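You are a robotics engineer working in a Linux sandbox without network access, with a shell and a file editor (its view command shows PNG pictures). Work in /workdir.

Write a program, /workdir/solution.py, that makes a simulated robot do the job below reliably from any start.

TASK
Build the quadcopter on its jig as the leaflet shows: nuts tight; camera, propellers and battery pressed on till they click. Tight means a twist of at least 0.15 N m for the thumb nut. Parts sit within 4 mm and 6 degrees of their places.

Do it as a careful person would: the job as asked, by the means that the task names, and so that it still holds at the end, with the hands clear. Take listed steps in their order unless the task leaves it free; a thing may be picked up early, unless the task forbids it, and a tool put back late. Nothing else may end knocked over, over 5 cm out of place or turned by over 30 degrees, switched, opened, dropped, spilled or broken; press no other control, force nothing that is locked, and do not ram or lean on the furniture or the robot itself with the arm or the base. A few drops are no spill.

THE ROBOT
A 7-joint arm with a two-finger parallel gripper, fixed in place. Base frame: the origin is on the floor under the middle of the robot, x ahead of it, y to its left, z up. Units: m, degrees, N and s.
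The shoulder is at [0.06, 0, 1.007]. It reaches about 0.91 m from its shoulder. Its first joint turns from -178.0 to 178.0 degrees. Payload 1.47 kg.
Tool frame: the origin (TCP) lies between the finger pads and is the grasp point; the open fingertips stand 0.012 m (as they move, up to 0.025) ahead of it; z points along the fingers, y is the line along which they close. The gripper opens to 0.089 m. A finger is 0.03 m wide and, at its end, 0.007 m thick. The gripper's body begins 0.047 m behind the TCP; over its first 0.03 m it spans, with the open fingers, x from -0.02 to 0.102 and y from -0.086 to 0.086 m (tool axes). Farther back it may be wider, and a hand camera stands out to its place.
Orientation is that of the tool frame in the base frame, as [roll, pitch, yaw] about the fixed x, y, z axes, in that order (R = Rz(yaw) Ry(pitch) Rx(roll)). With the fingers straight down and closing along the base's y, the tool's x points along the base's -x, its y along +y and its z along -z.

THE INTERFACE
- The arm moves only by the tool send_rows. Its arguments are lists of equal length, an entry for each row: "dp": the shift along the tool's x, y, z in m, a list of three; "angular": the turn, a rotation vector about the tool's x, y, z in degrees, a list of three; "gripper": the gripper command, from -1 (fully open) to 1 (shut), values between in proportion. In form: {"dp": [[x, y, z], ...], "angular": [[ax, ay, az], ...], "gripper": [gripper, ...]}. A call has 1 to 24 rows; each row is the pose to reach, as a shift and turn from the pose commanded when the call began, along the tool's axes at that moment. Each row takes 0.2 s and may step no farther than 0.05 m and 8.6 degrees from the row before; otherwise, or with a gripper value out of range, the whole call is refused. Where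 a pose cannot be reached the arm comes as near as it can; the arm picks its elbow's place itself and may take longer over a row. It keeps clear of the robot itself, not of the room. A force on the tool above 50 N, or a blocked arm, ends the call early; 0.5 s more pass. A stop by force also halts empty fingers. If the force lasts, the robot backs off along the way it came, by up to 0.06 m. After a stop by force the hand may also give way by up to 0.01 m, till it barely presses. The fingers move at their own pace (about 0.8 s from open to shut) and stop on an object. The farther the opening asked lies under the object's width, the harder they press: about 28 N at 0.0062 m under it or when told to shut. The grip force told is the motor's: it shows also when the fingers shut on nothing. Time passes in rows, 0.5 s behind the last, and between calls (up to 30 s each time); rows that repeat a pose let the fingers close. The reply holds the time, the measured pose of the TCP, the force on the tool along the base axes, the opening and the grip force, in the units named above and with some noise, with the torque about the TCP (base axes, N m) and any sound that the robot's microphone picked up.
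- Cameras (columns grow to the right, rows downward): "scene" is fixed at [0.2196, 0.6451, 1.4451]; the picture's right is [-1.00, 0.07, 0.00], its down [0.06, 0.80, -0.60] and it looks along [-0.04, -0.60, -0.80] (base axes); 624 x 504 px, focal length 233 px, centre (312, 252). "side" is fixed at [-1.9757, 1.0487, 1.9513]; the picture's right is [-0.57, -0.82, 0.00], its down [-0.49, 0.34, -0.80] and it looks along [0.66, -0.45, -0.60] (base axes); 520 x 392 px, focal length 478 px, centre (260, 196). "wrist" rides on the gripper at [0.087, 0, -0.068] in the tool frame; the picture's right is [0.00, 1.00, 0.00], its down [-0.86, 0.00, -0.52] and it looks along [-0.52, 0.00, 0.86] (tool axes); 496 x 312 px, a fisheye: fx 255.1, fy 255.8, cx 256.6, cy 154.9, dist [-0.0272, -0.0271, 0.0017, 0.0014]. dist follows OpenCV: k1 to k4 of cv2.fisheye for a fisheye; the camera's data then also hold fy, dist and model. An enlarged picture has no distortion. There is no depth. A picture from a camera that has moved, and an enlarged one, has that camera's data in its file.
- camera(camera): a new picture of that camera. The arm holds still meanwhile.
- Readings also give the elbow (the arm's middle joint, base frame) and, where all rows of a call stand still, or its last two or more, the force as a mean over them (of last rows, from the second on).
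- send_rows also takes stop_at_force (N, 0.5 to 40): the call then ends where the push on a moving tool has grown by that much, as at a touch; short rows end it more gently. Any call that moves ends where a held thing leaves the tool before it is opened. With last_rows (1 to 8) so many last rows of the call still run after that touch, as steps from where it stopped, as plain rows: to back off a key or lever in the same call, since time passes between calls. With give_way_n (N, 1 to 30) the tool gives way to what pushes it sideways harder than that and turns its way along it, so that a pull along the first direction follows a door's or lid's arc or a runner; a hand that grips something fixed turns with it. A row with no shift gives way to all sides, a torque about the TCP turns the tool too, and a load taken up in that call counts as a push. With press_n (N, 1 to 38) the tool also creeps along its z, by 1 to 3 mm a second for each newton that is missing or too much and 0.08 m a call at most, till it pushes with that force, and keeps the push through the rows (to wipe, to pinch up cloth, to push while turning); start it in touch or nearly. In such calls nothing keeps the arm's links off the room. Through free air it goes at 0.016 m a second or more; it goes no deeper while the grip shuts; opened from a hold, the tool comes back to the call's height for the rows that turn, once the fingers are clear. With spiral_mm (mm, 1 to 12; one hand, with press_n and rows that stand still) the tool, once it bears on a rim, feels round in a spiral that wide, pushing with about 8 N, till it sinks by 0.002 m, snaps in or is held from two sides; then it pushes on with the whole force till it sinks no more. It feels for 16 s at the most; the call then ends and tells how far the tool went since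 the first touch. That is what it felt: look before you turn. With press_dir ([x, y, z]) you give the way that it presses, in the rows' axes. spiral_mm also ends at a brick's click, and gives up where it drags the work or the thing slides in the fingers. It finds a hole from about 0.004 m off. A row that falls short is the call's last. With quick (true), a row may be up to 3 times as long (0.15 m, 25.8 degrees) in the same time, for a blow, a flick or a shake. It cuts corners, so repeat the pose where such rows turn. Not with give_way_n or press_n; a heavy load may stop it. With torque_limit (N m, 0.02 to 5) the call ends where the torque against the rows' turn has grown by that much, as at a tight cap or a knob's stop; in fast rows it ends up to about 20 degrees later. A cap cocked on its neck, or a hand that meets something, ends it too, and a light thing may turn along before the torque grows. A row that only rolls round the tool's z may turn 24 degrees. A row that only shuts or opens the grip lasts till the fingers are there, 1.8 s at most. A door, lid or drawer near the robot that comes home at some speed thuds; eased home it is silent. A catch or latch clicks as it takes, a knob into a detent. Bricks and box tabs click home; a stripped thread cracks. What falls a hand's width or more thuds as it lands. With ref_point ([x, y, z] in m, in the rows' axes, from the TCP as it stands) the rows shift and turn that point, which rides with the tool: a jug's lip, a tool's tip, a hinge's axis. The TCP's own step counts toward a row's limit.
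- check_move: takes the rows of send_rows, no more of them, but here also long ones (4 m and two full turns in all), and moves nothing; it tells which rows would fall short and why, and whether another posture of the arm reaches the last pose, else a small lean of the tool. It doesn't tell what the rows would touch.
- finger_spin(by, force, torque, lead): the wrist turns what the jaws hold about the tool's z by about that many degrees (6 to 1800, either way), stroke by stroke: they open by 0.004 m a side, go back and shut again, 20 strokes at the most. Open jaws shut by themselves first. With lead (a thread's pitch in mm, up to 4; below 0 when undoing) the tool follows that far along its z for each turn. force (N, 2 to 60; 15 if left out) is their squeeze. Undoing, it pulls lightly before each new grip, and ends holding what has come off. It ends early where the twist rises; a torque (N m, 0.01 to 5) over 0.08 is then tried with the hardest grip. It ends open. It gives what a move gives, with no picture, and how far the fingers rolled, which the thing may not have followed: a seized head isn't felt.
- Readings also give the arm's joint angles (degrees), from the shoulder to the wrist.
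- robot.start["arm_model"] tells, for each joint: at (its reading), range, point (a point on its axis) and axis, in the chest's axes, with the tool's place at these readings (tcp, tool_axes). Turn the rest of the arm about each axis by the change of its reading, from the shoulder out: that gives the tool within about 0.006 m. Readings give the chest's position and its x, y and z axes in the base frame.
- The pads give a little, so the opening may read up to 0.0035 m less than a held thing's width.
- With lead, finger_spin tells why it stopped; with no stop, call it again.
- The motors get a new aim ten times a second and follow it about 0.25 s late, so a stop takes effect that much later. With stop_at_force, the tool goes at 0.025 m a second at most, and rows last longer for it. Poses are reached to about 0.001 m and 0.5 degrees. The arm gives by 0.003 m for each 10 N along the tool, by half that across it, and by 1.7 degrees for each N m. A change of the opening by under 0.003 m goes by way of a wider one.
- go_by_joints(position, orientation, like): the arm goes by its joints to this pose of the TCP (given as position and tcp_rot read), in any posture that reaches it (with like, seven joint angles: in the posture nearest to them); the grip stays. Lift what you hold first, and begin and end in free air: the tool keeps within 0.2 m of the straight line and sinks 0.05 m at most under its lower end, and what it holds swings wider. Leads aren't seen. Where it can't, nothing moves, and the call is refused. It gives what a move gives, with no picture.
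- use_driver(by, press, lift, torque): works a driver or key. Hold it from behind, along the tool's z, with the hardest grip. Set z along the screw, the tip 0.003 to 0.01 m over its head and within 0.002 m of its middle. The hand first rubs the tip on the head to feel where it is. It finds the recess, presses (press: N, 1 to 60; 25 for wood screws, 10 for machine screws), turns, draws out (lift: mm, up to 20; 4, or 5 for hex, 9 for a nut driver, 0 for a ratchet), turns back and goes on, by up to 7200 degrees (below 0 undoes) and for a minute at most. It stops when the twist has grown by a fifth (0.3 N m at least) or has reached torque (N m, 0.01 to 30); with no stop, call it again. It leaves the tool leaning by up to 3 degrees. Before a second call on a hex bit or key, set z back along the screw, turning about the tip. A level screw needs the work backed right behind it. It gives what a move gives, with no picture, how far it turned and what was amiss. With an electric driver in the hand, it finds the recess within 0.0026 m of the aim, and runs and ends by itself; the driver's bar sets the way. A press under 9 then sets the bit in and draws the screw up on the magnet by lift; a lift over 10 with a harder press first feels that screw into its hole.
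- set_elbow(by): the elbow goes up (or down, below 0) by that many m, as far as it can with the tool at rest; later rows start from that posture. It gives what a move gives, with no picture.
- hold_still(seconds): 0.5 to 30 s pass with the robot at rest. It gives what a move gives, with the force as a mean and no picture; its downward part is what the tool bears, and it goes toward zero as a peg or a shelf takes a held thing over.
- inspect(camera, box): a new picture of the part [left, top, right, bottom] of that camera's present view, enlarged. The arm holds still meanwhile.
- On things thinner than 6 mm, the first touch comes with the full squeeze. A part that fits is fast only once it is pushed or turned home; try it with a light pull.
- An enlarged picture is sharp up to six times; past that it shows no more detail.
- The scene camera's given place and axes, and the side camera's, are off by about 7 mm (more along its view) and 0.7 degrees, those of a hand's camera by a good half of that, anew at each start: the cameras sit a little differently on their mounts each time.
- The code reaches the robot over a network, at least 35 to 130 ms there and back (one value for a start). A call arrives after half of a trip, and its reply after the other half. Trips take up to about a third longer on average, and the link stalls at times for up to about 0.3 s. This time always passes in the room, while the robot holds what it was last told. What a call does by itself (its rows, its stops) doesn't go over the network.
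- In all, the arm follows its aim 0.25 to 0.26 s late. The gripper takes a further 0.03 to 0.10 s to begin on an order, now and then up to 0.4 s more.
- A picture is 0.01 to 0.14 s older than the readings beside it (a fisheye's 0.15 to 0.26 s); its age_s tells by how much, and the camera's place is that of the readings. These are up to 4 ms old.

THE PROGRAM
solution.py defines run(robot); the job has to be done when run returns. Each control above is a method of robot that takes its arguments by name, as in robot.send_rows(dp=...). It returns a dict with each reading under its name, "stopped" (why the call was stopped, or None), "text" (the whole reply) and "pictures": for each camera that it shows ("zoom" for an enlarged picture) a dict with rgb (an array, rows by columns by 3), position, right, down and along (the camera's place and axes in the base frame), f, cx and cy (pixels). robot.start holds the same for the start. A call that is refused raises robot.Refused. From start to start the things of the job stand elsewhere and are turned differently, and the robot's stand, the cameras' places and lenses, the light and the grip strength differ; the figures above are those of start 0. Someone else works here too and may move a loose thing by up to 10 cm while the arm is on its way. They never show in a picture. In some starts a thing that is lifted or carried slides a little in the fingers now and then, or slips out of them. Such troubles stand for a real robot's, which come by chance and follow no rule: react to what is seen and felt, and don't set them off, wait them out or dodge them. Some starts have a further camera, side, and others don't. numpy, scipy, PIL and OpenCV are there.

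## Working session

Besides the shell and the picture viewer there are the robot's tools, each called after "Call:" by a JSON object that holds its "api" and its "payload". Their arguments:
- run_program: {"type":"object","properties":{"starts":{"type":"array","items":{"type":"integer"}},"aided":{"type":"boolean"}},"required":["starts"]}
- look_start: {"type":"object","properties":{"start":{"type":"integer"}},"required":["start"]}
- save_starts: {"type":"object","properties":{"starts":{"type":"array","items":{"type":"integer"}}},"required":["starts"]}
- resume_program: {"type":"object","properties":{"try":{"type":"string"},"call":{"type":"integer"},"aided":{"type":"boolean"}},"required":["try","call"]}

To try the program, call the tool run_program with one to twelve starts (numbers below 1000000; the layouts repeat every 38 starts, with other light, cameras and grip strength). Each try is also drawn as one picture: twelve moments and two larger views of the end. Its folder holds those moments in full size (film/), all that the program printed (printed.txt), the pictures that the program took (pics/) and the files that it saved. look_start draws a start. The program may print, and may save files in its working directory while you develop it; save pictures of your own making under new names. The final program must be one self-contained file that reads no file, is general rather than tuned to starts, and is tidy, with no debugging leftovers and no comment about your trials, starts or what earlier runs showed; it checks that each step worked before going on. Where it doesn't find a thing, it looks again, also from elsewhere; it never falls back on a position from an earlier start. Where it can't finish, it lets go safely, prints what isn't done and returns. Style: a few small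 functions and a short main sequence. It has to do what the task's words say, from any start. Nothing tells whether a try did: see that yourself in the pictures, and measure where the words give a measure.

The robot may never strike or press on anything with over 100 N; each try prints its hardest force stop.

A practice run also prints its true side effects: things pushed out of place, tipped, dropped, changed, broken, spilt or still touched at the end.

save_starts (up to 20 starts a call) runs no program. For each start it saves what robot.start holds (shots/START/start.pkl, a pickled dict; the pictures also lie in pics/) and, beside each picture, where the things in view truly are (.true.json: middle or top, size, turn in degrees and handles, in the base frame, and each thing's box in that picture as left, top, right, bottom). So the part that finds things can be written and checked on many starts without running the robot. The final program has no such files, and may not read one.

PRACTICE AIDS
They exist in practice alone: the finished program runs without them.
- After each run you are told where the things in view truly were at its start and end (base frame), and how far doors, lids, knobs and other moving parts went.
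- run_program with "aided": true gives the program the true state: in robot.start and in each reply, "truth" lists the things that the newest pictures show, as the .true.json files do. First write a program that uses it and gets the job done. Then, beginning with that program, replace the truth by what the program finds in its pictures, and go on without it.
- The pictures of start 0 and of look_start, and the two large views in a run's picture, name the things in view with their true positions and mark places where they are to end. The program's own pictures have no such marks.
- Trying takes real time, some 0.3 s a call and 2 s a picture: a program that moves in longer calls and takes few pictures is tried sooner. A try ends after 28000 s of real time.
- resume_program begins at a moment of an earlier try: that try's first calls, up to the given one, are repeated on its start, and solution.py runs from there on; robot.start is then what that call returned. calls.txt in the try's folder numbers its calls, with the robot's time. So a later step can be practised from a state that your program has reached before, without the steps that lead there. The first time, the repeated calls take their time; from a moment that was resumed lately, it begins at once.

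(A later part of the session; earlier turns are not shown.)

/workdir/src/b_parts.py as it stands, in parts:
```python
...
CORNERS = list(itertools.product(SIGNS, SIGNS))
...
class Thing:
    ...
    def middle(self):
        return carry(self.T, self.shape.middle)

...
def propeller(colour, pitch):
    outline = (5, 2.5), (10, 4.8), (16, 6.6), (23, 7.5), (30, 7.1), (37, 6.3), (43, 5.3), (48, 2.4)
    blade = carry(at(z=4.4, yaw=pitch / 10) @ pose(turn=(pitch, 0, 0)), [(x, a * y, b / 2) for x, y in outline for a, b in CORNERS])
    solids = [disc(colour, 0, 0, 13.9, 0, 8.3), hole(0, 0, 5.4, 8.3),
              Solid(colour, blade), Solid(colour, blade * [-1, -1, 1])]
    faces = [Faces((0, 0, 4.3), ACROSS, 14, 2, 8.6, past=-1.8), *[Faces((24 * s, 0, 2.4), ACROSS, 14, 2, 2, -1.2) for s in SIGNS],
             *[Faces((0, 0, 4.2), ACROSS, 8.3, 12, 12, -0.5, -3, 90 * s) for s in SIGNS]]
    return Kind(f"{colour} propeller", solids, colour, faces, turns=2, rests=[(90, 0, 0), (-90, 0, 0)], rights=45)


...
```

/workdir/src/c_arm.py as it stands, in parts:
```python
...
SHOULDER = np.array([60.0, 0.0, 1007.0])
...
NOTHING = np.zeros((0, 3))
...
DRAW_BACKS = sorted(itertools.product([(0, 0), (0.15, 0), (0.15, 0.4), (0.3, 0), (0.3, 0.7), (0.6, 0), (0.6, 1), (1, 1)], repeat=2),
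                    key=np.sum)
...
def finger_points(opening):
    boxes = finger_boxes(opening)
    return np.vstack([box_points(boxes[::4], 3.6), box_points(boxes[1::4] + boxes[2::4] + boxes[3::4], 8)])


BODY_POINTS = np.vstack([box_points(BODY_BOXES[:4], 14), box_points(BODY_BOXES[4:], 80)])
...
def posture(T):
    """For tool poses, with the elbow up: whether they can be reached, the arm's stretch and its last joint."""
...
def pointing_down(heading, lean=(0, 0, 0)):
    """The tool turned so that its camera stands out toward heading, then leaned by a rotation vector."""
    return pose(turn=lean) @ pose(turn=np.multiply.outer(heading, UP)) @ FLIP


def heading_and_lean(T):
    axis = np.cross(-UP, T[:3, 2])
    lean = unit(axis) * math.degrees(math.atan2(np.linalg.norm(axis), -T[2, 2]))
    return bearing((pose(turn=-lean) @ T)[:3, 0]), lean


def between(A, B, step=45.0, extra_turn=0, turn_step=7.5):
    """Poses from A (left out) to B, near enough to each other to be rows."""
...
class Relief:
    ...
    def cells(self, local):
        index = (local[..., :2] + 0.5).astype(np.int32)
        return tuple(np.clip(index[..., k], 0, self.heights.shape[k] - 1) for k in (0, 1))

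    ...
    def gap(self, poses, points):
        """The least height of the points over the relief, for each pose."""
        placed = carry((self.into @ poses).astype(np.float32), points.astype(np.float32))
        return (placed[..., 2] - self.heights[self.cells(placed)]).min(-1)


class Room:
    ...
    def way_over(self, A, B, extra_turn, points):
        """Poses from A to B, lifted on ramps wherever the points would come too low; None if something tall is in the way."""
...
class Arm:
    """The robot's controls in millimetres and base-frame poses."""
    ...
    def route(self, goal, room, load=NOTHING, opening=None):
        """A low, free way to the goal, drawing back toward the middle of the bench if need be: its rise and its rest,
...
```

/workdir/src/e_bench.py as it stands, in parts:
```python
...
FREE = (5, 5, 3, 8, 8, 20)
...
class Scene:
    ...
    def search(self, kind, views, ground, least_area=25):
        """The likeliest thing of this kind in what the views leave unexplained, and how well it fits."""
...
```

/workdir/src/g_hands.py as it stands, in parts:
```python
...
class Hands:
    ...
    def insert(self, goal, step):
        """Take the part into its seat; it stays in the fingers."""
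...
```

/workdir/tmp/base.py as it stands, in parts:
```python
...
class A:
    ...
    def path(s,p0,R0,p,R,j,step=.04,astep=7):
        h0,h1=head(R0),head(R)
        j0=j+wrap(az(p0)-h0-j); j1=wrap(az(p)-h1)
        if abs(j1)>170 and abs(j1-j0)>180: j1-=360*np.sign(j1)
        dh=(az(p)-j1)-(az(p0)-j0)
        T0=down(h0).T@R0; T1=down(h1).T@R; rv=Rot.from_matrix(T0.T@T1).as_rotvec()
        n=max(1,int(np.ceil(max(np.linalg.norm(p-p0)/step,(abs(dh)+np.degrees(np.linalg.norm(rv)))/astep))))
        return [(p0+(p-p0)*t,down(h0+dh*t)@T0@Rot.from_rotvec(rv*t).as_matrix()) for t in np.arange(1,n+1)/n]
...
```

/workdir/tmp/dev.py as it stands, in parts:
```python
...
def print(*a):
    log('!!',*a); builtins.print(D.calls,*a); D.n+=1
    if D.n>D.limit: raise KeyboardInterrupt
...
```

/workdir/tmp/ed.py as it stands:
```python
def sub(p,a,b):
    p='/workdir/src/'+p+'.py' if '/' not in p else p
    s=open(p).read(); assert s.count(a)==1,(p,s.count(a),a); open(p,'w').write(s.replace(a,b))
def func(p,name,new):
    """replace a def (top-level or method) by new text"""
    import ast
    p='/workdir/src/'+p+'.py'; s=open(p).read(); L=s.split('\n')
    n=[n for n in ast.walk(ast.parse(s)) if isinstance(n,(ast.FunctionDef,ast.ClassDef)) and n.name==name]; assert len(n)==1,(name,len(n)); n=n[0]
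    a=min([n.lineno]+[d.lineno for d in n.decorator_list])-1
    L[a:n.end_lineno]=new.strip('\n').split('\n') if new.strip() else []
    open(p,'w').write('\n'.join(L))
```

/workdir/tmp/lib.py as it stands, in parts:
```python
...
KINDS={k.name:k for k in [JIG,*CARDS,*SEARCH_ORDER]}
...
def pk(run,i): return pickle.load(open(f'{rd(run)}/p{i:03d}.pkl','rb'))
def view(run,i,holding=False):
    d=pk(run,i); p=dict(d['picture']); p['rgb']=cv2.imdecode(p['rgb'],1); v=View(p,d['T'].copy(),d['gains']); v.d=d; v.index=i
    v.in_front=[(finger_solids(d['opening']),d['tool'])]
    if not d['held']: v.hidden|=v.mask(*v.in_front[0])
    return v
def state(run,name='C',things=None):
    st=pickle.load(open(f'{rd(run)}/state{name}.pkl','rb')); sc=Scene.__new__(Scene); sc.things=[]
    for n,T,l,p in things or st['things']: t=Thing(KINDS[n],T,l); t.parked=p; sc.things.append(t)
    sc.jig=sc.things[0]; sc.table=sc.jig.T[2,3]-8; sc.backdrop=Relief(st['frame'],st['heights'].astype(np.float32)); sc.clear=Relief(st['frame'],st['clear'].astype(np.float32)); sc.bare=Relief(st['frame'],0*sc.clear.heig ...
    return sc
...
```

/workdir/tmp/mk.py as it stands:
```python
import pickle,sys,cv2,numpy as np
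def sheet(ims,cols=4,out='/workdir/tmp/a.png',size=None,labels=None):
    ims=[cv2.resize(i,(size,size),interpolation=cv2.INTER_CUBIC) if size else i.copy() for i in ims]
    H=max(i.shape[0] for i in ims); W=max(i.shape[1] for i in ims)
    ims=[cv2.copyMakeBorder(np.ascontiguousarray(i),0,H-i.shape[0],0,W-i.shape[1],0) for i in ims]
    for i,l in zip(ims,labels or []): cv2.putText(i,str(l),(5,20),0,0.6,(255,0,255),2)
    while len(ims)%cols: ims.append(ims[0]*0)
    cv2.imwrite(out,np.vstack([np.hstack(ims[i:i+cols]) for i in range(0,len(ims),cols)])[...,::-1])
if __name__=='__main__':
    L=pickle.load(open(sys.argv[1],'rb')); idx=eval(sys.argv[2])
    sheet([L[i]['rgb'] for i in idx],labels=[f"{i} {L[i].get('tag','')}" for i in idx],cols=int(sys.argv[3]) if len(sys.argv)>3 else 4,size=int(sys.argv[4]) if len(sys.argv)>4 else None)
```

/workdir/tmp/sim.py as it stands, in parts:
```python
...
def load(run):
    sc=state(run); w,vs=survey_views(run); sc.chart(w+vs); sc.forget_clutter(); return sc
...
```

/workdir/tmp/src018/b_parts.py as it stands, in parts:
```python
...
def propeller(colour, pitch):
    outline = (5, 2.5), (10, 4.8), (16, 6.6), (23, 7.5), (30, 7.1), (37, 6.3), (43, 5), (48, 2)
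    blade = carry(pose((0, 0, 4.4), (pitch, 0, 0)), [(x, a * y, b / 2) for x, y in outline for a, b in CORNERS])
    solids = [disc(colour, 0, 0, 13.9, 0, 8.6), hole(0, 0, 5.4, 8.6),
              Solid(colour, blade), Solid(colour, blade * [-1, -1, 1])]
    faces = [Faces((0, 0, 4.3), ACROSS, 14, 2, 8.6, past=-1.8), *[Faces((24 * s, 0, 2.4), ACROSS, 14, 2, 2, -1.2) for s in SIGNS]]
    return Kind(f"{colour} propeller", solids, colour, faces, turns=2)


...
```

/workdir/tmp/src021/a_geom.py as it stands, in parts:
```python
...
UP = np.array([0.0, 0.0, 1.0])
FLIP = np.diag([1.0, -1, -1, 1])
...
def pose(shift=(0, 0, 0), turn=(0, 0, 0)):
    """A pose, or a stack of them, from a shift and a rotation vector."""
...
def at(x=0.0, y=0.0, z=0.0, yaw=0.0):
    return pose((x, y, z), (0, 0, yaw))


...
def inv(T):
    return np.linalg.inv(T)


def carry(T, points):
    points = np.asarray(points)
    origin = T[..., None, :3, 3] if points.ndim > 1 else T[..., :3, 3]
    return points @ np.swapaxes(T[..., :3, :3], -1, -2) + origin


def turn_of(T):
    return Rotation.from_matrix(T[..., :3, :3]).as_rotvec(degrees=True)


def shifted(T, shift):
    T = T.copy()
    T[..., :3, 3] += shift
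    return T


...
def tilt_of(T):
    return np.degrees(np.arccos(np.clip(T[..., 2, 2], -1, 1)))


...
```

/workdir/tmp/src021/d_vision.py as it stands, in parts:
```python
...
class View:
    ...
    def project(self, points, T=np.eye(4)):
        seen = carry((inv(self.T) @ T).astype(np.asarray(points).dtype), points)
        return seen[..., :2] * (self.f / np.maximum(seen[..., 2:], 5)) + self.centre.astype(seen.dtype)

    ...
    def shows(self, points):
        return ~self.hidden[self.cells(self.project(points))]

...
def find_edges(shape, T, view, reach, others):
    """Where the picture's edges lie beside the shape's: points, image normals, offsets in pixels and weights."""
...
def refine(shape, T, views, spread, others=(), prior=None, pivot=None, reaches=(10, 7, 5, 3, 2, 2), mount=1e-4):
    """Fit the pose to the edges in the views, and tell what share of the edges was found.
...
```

View /workdir/tmp/a.png

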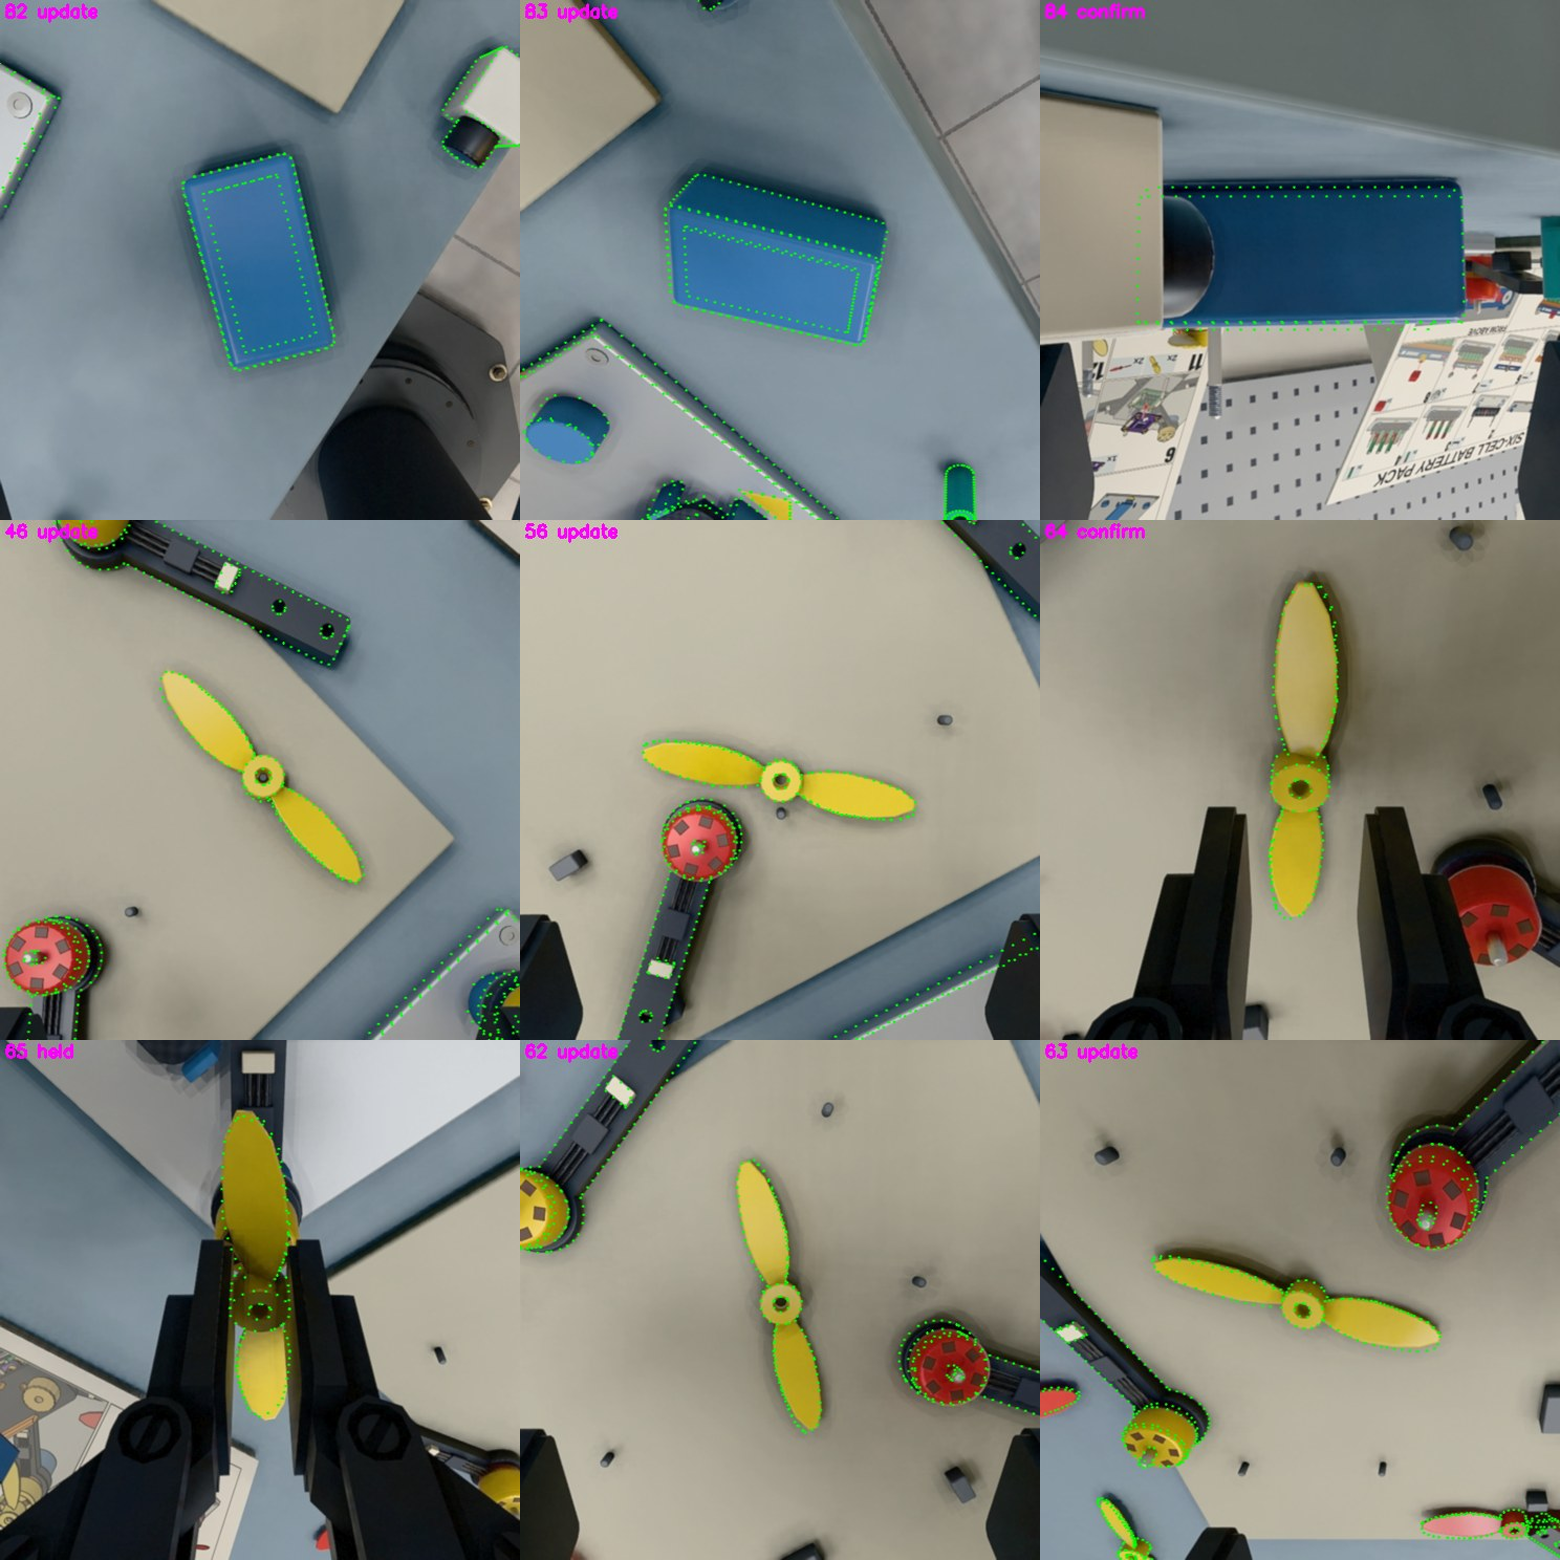

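```bash
cd /workdir && cat > tmp/rt2.py <<'E'
import sys; sys.path.insert(0,'/workdir/tmp')
from lib import *
import collections
run='022_start41'
d=pk(run,53); sc=state(run,'01',d['things'])
arm=Arm.__new__(Arm); arm.T=shifted(shifted(d['tool'],-14*UP)@at(z=-14),18*UP); arm.opening=21.4; arm.wrist=132
t=Thing(KINDS[d['held'][0]],shifted(d['tool'],-14*UP)@d['held'][1]); sc.things.append(t)
room=sc.room()
print('posture now',posture(arm.T),heading_and_lean(arm.T),arm.T[:3,3])
def why(self,goal,room,load=NOTHING,opening=None):
        fingers = [finger_points(round(width))[::2] for width in np.linspace(self.opening, opening or self.opening, 3)]
        before, after, points = (np.vstack([BODY_POINTS, load[::2], *some]) for some in (fingers[:1], fingers[2:], fingers))
        C=collections.Counter()
        def drawn_back(T, inward, straighten):
            heading, lean = heading_and_lean(T)
            T = shifted(pointing_down(heading, lean * (1 - straighten)), T[:3, 3] + (room.middle - T[:3, 3]) * [inward, inward, 0])
            return shifted(T, UP * max(0, room.middle[2] + (40 if len(load) else 58) - carry(T, points)[:, 2].min()))
        for (first, last), extra in itertools.product(DRAW_BACKS, (0, -360, 360)):
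            way = room.way_over(drawn_back(self.T, *first), drawn_back(goal, *last), extra, points)
            if not way: C['noway']+=1; continue
            rise, rest = between(self.T, way[0]), [T for pair in zip(way, [*way[1:], goal]) for T in between(*pair, 48, 0, 8)]
            fine, stretch, rolls = posture(np.array(rise + rest))
            rolls = np.unwrap(rolls, period=360)
            rolls += 360 * round((self.wrist - rolls[0]) / 360)
            C[(extra,first)+tuple(int(x) for x in (np.abs(rolls).max() < max(186, abs(rolls[0]) + 3),stretch.max() < 645,(fine | (stretch > 600))[2:].all(),(not first[0] or room.near.gap(np.array(between(self.T, way[0], 6, 0, 2)), before).min() > -1),(not last[0] or room.near.gap(np.array(between(way[-1], goal, 6, 0, 2)), after).min() > -1)))]+=1
        return C
goal=shifted(pointing_down(0),room.middle+UP*200)
print(bool(arm.route(goal,room,opening=89)))
for k,v in why(arm,goal,room,opening=89).most_common(30): print(k,v)
print(room.near.gap(arm.T[None],finger_points(21)),room.near.gap(arm.T[None],BODY_POINTS))
E
python tmp/rt2.py
```

```text
posture now (np.True_, np.float64(538.1083556179052), np.float64(136.72700210149873)) (np.float64(0.11190512767613356), array([ -0.19, -59.9 ,   0.  ])) [ 90.09 566.14 821.22]
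False
noway 24
(0, (0.15, 0), 1, 1, 1, 0, 1) 8
(-360, (0.15, 0), 0, 1, 1, 0, 1) 8
(360, (0.15, 0), 0, 1, 1, 0, 1) 8
(0, (0.3, 0), 1, 1, 1, 0, 1) 8
(-360, (0.3, 0), 0, 1, 1, 0, 1) 8
(360, (0.3, 0), 0, 1, 1, 0, 1) 8
(0, (0.15, 0.4), 1, 1, 1, 0, 1) 8
(-360, (0.15, 0.4), 0, 1, 1, 0, 1) 8
(360, (0.15, 0.4), 0, 1, 1, 0, 1) 8
(0, (0.6, 0), 1, 1, 1, 0, 1) 8
(-360, (0.6, 0), 0, 1, 1, 0, 1) 8
(360, (0.6, 0), 0, 1, 1, 0, 1) 8
(0, (0.3, 0.7), 1, 1, 1, 0, 1) 8
(-360, (0.3, 0.7), 0, 1, 1, 0, 1) 8
(360, (0.3, 0.7), 0, 1, 1, 0, 1) 8
(0, (0.6, 1), 1, 1, 1, 0, 1) 8
(-360, (0.6, 1), 0, 1, 1, 0, 1) 8
(360, (0.6, 1), 0, 1, 1, 0, 1) 8
(0, (1, 1), 1, 1, 1, 0, 1) 8
(-360, (1, 1), 0, 1, 1, 0, 1) 8
(360, (1, 1), 0, 1, 1, 0, 1) 8
[49.11] [46.56]
```

```bash
cd /workdir && cat >> tmp/rt2.py <<'E'
h=room.near.heights; im=cv2.applyColorMap(np.clip(np.where(h<-100,0,40+h*1.5),0,255).astype(np.uint8),cv2.COLORMAP_JET)
def dots(T,c):
    for x,y in zip(*room.near.cells(carry(room.near.into@T,BODY_POINTS))): cv2.circle(im,(int(y),int(x)),2,c,-1)
dots(arm.T,(255,255,255)); dots(shifted(arm.T,(room.middle-arm.T[:3,3])*[.15,.15,0]),(0,0,0))
x,y=room.near.cells(carry(room.near.into,SHOULDER)); cv2.circle(im,(int(y),int(x)),9,(255,0,255),-1)
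cv2.imwrite('tmp/a.png',im)
print(room.wide.gap(arm.T[None],BODY_POINTS))
E
python tmp/rt2.py | tail -1; python -c "
import cv2
im=cv2.imread('/workdir/shots/41/pics/000_scene.png'); cv2.imwrite('/workdir/tmp/b.png',cv2.resize(im,None,fx=2,fy=2))"; ls shots/41/pics
```

```text
[-156.35]
000_scene.json
000_scene.png
000_scene.true.json
000_side.json
000_side.png
000_side.true.json
000_wrist.json
000_wrist.png
000_wrist.true.json
```

View /workdir/tmp/a.png

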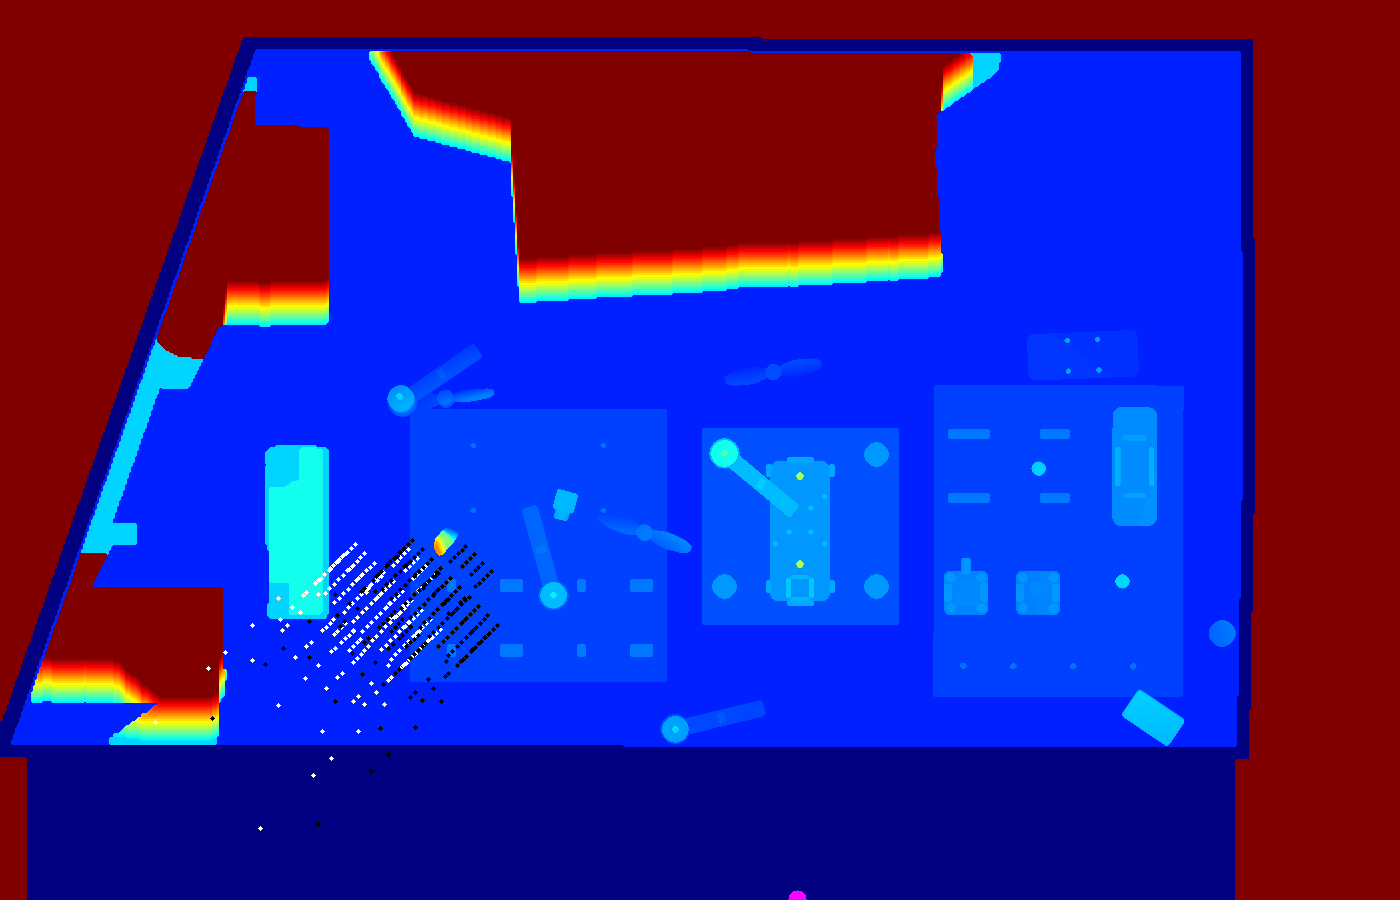

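```bash
cd /workdir && cat > tmp/chir.py <<'E'
import sys; sys.path.insert(0,'/workdir/tmp')
from lib import *
def resid(run,idx,name):
    vs=[view(run,i) for i in idx]; d=pk(run,idx[-1]+1)
    K=KINDS[name]; c=[T for n,T,l,p in d['things'] if n==name]
    T=max(c,key=lambda T:min(v.shows(carry(T,K.shape.skin)).mean() for v in vs)-np.linalg.norm(vs[0].project(T[:3,3])-vs[0].centre)/1000)
    T,f=refine(K.shape,T,vs,FREE)
    out=[]
    for v in vs:
        pts,n,off,m=find_edges(K.shape,T,v,4,[])
        loc=carry(inv(T),pts); sc=np.linalg.norm(pts-v.eye,axis=1)/v.f
        s=np.sign(loc[:,0]); x=np.abs(loc[:,0]); y=loc[:,1]*s
        yy=y+x*np.tan(np.radians(2.2))*(1 if 'yellow' in name else -1)
        row=[]
        for a,b in ((9,16),(16,24),(24,32),(32,40),(40,47)):
            k=(x>a)&(x<b)&(m>.15); p,q=k&(yy>1),k&(yy<-1)
            row.append((np.median((off*sc)[p])-np.median((off*sc)[q]))/2 if p.any() and q.any() else np.nan)
        out.append(row)
    print(run,idx,'%.2f'%f,'tilt %.1f'%tilt_of(T),np.array(out).round(2).tolist())
for idx in ([44,45],[46,47],[48,49]): resid('022_start53',idx,'yellow propeller')
print('flipped')
for idx in ([52,53],[56,57],[62,63]): resid('022_start53',idx,'yellow propeller')
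import re
for run in ('021_start40','021_start43','021_start46'):
    for l in open(f'runs/{run}/out.txt'):
        m=re.search(r'find (\w+ propeller).*\[(\d+), (\d+)\]',l)
        if m: print(m[1][:3],end=' '); resid(run,[int(m[2]),int(m[3])],m[1])
E
python tmp/chir.py
```

```text
022_start53 [44, 45] 0.87 tilt 0.8 [[0.12, 0.13, -0.06, -0.23, -0.59], [0.02, 0.12, -0.13, -0.22, -0.7]]
022_start53 [46, 47] 0.90 tilt 0.5 [[0.13, 0.07, -0.05, -0.31, -0.6], [0.07, 0.08, -0.01, -0.23, -0.37]]
022_start53 [48, 49] 0.91 tilt 0.2 [[0.1, 0.15, -0.07, -0.27, -0.56], [0.22, 0.18, -0.16, 0.1, -0.26]]
flipped
022_start53 [52, 53] 0.87 tilt 1.6 [[-0.46, -0.38, -0.03, 0.33, 0.76], [-0.35, -0.31, -0.04, 0.25, 0.8]]
022_start53 [56, 57] 0.82 tilt 0.7 [[-0.37, -0.28, -0.1, 0.26, 0.62], [-0.29, -0.35, -0.12, 0.28, 0.83]]
022_start53 [62, 63] 0.82 tilt 0.9 [[-0.42, -0.3, -0.08, 0.27, 0.64], [0.01, -0.05, 0.16, 0.39, 0.48]]
yel 021_start40 [33, 34] 0.87 tilt 7.0 [[0.1, 0.18, -0.01, -0.24, -0.51], [0.08, 0.07, 0.02, -0.22, -0.57]]
red 021_start40 [37, 38] 0.87 tilt 15.2 [[-0.24, -0.12, -0.07, 0.09, 0.39], [-0.17, -0.12, 0.01, 0.33, 0.21]]
yel 021_start40 [144, 145] 0.89 tilt 0.3 [[0.05, 0.08, -0.04, -0.21, -0.13], [-0.01, 0.13, -0.17, -0.31, -0.53]]
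red 021_start40 [150, 151] 0.87 tilt 0.1 [[-0.09, -0.1, 0.11, 0.24, 0.51], [-0.23, -0.08, -0.07, 0.15, 0.61]]
red 021_start40 [156, 157] 0.91 tilt 0.3 [[-0.13, -0.2, -0.04, 0.2, 0.58], [-0.17, -0.13, 0.02, 0.25, 0.56]]
red 021_start40 [162, 163] 0.87 tilt 0.4 [[-0.2, -0.16, 0.02, 0.13, 0.52], [-0.16, 0.03, 0.32, 0.43, 0.45]]
yel 021_start40 [168, 169] 0.89 tilt 0.4 [[0.13, 0.16, -0.04, -0.29, -0.56], [0.15, 0.23, -0.08, -0.2, 0.08]]
red 021_start43 [38, 39] 0.84 tilt 12.9 [[-0.14, -0.08, 0.02, 0.21, 0.55], [-0.21, -0.25, -0.15, 0.17, 0.5]]
yel 021_start43 [42, 43] 0.87 tilt 0.4 [[0.17, 0.16, -0.03, -0.23, -0.57], [0.54, 0.24, -0.16, -0.34, -0.7]]
yel 021_start43 [160, 161] 0.91 tilt 0.2 [[0.19, 0.18, -0.01, -0.2, -0.58], [0.06, 0.09, -0.04, -0.3, -0.37]]
red 021_start43 [166, 167] 0.92 tilt 0.9 [[-0.12, -0.14, 0.03, 0.18, 0.55], [-0.01, -0.07, -0.04, 0.1, 0.25]]
red 021_start43 [172, 173] 0.92 tilt 0.5 [[-0.09, -0.11, 0.02, 0.22, 0.56], [-0.1, -0.08, -0.05, 0.09, 0.48]]
yel 021_start43 [178, 179] 0.89 tilt 11.6 [[0.06, 0.05, -0.01, -0.17, -0.5], [0.5, 0.03, 0.03, -0.16, -0.55]]
red 021_start46 [30, 31] 0.93 tilt 0.3 [[-0.16, -0.13, 0.03, 0.3, 0.59], [-0.05, -0.06, 0.05, 0.18, 0.4]]
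red 021_start46 [34, 35] 0.82 tilt 14.1 [[-0.04, -0.11, -0.0, 0.13, 0.56], [-0.42, -0.07, 0.05, 0.37, 0.58]]
```

```bash
cd /workdir && cp -r src tmp/src022 && cat > tmp/e1.py <<'E'
import sys; sys.path.insert(0,'/workdir/tmp')
from ed import *
sub('b_parts','''    blade = carry(at(z=4.4, yaw=pitch / 10) @ pose(turn=(pitch, 0, 0)), [(x, a * y, b / 2) for x, y in outline for a, b in CORNERS])
''','''    blade = carry(pose((0, 0, 4.4), (pitch, 0, 0)), [(x, a * y, b / 2) for x, y in outline for a, b in CORNERS])
    blade[:, 1] += math.copysign(2.6, pitch) * (blade[:, 0] / 48) ** 1.5
''')
E
python tmp/e1.py && cat > tmp/chir2.py <<'E'
import sys; sys.path.insert(0,'/workdir/tmp')
from lib import *
import re,glob
def test(run,idx,name):
    vs=[view(run,i) for i in idx]; d=pk(run,idx[-1]+1)
    K=KINDS[name]; c=[T for n,T,l,p in d['things'] if n==name]
    if not c: return
    T=max(c,key=lambda T:min(v.shows(carry(T,K.shape.skin)).mean() for v in vs)-np.linalg.norm(vs[0].project(T[:3,3])-vs[0].centre)/1000)
    s=-1 if 'yellow' in name else 1
    over=at(z=8.3,yaw=2.6*s)@FLIP@at(yaw=-2.6*s)
    r=[refine(K.shape,P,vs,FREE,reaches=(7,5,3,2,2)) for P in (T,T@over)]
    e=[]
    for P,f in r:
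        o=[find_edges(K.shape,P,v,3,[])[2:] for v in vs]; off,m=(np.concatenate(x) for x in zip(*o)); e.append(np.sum(np.minimum(m*5,1)*np.exp(-(off/1.0)**2))/len(m))
    return r[0][1],r[1][1],e[0],e[1],tilt_of(r[0][0]),turn_of(inv(T)@r[0][0])[2]
print('flipped')
for idx in ([52,53],[56,57],[62,63],[58]): print(np.array(test('022_start53',idx,'yellow propeller')).round(2))
R=[]
for run in sorted(glob.glob('runs/02[012]_*')):
    run=run[5:]
    for l in open(f'runs/{run}/out.txt'):
        m=re.search(r'find (\w+ propeller).*\[(\d+), (\d+)\]',l)
        if m and 't180' not in l:
            try: r=test(run,[int(m[2]),int(m[3])],m[1])
            except FileNotFoundError: continue
            if r:
                R.append(r)
                if r[0]-r[1]<.07 or r[2]-r[3]<.07: print(run,m[2],np.array(r).round(2),l[-50:-1])
R=np.array(R); print(len(R),R.mean(0),np.percentile(R[:,0]-R[:,1],[0,5,50,95]),np.percentile(R[:,2]-R[:,3],[0,5,50,95]))
E
time python tmp/chir2.py
```

```text
flipped
[0.79 0.94 0.49 0.66 2.64 0.45]
[0.69 0.84 0.47 0.61 0.68 0.65]
[0.74 0.87 0.51 0.63 0.13 0.69]
[ 0.    0.     nan   nan  0.72 -0.  ]
020_start0 145 [0.91 0.88 0.62 0.56 0.93 2.58] 0.    3.] t1 TRUE d[ 0.2 -0.3 -0.8] t0 [145, 146]
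020_start1 165 [0.89 0.87 0.65 0.57 0.3  2.44] 6.    3.] t0 TRUE d[ 0.6  0.5 -1. ] t0 [165, 166]
020_start12 140 [0.91 0.86 0.66 0.53 0.99 2.74] 43.  -3.] t0 TRUE d[ 0.1 -0.2 -0.8] t0 [140, 141]
020_start12 146 [ 0.    0.    0.    0.    1.61 -0.53] 2.   -4.] t0 TRUE d[-0.6  0.   0. ] t0 [146, 147]
020_start12 156 [ 0.89  0.83  0.62  0.54  0.31 -2.41] 7.    3.] t0 TRUE d[ 0.4 -0.2 -1. ] t0 [156, 157]
020_start18 145 [ 0.88  0.85  0.63  0.53  0.53 -2.48] 5.    3.] t1 TRUE d[-0.   0.  -0.9] t0 [145, 146]
020_start18 151 [ 0.86  0.8   0.58  0.48  1.76 -2.89] 7.    3.] t1 TRUE d[-0.1 -0.5 -0.9] t0 [151, 152]
020_start18 157 [ 0.74  0.7   0.45  0.44 16.8   3.26]    -2.] t15 TRUE d[ 0.5 -0.7  0.4] t16 [157, 158]
020_start5 38 [ 0.86  0.8   0.6   0.53 14.78 -2.6 ] 6.    1.] t14 TRUE d[ 0.4  0.3 -0.1] t15 [38, 39]
020_start5 148 [0.88 0.84 0.61 0.53 0.04 2.58] 97.   2.] t0 TRUE d[ 0.2  0.3 -0.3] t0 [148, 149]
020_start5 162 [ 0.93  0.87  0.68  0.56  0.82 -2.66] 5.    2.] t0 TRUE d[-0.2  0.  -0.3] t0 [162, 163]
020_start5 168 [ 0.84  0.81  0.58  0.55 13.75  2.54]    -3.] t13 TRUE d[-0.4 -0.8  0.4] t14 [168, 169]
020_start6 176 [0.89 0.82 0.64 0.56 0.47 2.61] 28.  -3.] t0 TRUE d[ 0.1  0.1 -0.8] t0 [176, 177]
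020_start7 143 [0.84 0.78 0.58 0.53 0.81 2.36] 0.   -3.] t0 TRUE d[ 0.4 -0.2 -0.9] t0 [143, 144]
020_start7 149 [0.89 0.88 0.64 0.55 1.12 2.64] 9.    3.] t1 TRUE d[-0.1 -0.1 -0.8] t0 [149, 150]
020_start7 167 [0.9  0.82 0.63 0.57 0.61 2.58] 30.  -3.] t1 TRUE d[-0.2  0.1 -0.7] t0 [167, 168]
021_start40 37 [ 0.87  0.79  0.61  0.54 16.21 -0.6 ]   -2.] t15 TRUE d[-0.3 -0.  -0.4] t16 y0 [37, 38]
021_start40 144 [0.89 0.83 0.64 0.57 0.4  0.13]   3.] t0 TRUE d[-0.2 -0.3 -0.8] t0 y-0 [144, 145]
021_start41 167 [ 0.9   0.84  0.65  0.52  0.47 -0.31]   -3.] t0 TRUE d[-0.5  0.3 -0.8] t0 y0 [167, 168]
021_start43 166 [ 0.93  0.86  0.66  0.54  0.86 -0.45]    2.] t1 TRUE d[-0.1  0.2 -0.2] t0 y0 [166, 167]
021_start43 172 [ 0.92  0.87  0.68  0.56  1.1  -0.31]   2.] t0 TRUE d[ 0.1 -0.1 -0. ] t0 y-0 [172, 173]
021_start43 178 [ 0.9   0.81  0.63  0.57 12.53  0.47] -2.] t11 TRUE d[-0.3 -0.4  0.4] t12 y0 [178, 179]
021_start47 165 [0.87 0.82 0.57 0.51 0.33 0.36]  -2.] t1 TRUE d[ 1.1  0.3 -1.9] t0 y-0 [165, 166]
021_start47 171 [0.87 0.85 0.61 0.52 0.38 0.16]   3.] t0 TRUE d[-0.4 -0.4 -0.9] t0 y-0 [171, 172]
021_start47 192 [ 0.89  0.83  0.63  0.56  0.78 -0.09]    2.] t1 TRUE d[ 0.   0.4 -0.6] t0 y1 [192, 193]
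021_start48 153 [0.92 0.89 0.62 0.54 1.01 0.31]   3.] t0 TRUE d[-0.5  0.1 -0.4] t0 y-0 [153, 154]
021_start48 165 [ 0.93  0.89  0.68  0.55  2.17 -0.22]    3.] t0 TRUE d[ 0.6 -0.5 -0.9] t0 y0 [165, 166]
021_start49 44 [ 0.91  0.82  0.62  0.57 30.85  0.4 ]  -0.] t29 TRUE d[ 0.3  0.2 -1.2] t30 y-0 [44, 45]
021_start49 48 [ 0.19  0.22  0.1   0.12 14.35 -1.96] .   4.] t0 TRUE d[ 0.6  0.5 -0.9] t0 y-0 [48, 49]
021_start49 50 [0.89 0.86 0.61 0.51 1.08 0.39] .   5.] t0 TRUE d[-0.4 -0.4 -1.6] t0 y-0 [50, 51]
021_start49 75 [0.87 0.81 0.62 0.54 0.53 0.27] .  -3.] t0 TRUE d[-0.   0.4 -1.1] t0 y-0 [75, 76]
021_start53 126 [0.9  0.86 0.62 0.54 0.67 0.23]   2.] t0 TRUE d[ 0.1  0.5 -0.1] t0 y-1 [126, 127]
021_start53 132 [ 0.83  0.76  0.57  0.51  0.53 -0.13]   -3.] t0 TRUE d[ 0.5  0.1 -0.6] t0 y0 [132, 133]
021_start53 150 [0.89 0.83 0.62 0.54 0.39 0.29]   -4.] t0 TRUE d[ 0.9 -0.2  0.1] t0 y0 [150, 151]
021_start57 147 [0.87 0.81 0.59 0.55 0.88 0.16]   2.] t0 TRUE d[-0.   0.3 -0.5] t0 y-0 [147, 148]
021_start57 153 [ 0.93  0.86  0.67  0.51  2.69 -0.17]   3.] t0 TRUE d[ 0.3 -0.2 -0.9] t0 y-0 [153, 154]
021_start57 165 [0.87 0.82 0.65 0.55 0.24 0.21]  -4.] t1 TRUE d[ 0.5  0.3 -0.5] t0 y-0 [165, 166]
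022_start53 44 [0.87 0.84 0.61 0.51 0.3  0.3 ] .   -3.] t1 TRUE d[ 0.7  0.1 -0.7] t0 y0 [44, 45]
022_start53 46 [0.91 0.86 0.65 0.54 1.05 0.34]     2.] t1 TRUE d[-0.   0.6 -0.3] t0 y-1 [46, 47]
022_start53 48 [0.91 0.85 0.65 0.53 0.33 0.3 ]     2.] t0 TRUE d[-0.1  0.4 -0.2] t0 y-1 [48, 49]
022_start53 97 [ 0.84  0.77  0.56  0.5   0.49 -0.1 ] .   -3.] t0 TRUE d[ 0.8  0.2 -0.8] t0 y0 [97, 98]
022_start53 103 [ 0.71  0.65  0.4   0.41 91.63  0.53] 5.] t92 TRUE d[ 0.4  0.5 -0.2] t90 y-1 [103, 104]
022_start53 105 [ 0.71  0.66  0.44  0.4  91.62 -0.1 ]    5.] t92 TRUE d[0.1 0.3 0.2] t90 y-2 [105, 106]
022_start53 109 [ 0.63  0.56  0.4   0.39 85.03 -0.1 ]  5.] t87 TRUE d[ 0.3  0.1 -0.2] t87 y0 [109, 110]
022_start53 113 [ 0.67  0.58  0.43  0.38 90.16  0.76]  6.] t90 TRUE d[-0.3 -0.  -0.7] t90 y1 [113, 114]
119 [0.88 0.8  0.62 0.51 6.64 0.15] [-0.02  0.03  0.08  0.13] [-0.02  0.04  0.11  0.16]/workdir/tmp/chir2.py:14: RuntimeWarning: invalid value encountered in scalar divide
  o=[find_edges(K.shape,P,v,3,[])[2:] for v in vs]; off,m=(np.concatenate(x) for x in zip(*o)); e.append(np.sum(np.minimum(m*5,1)*np.exp(-(off/1.0)**2))/len(m))

real	0m18.654s
user	0m17.871s
sys	0m0.793s
```

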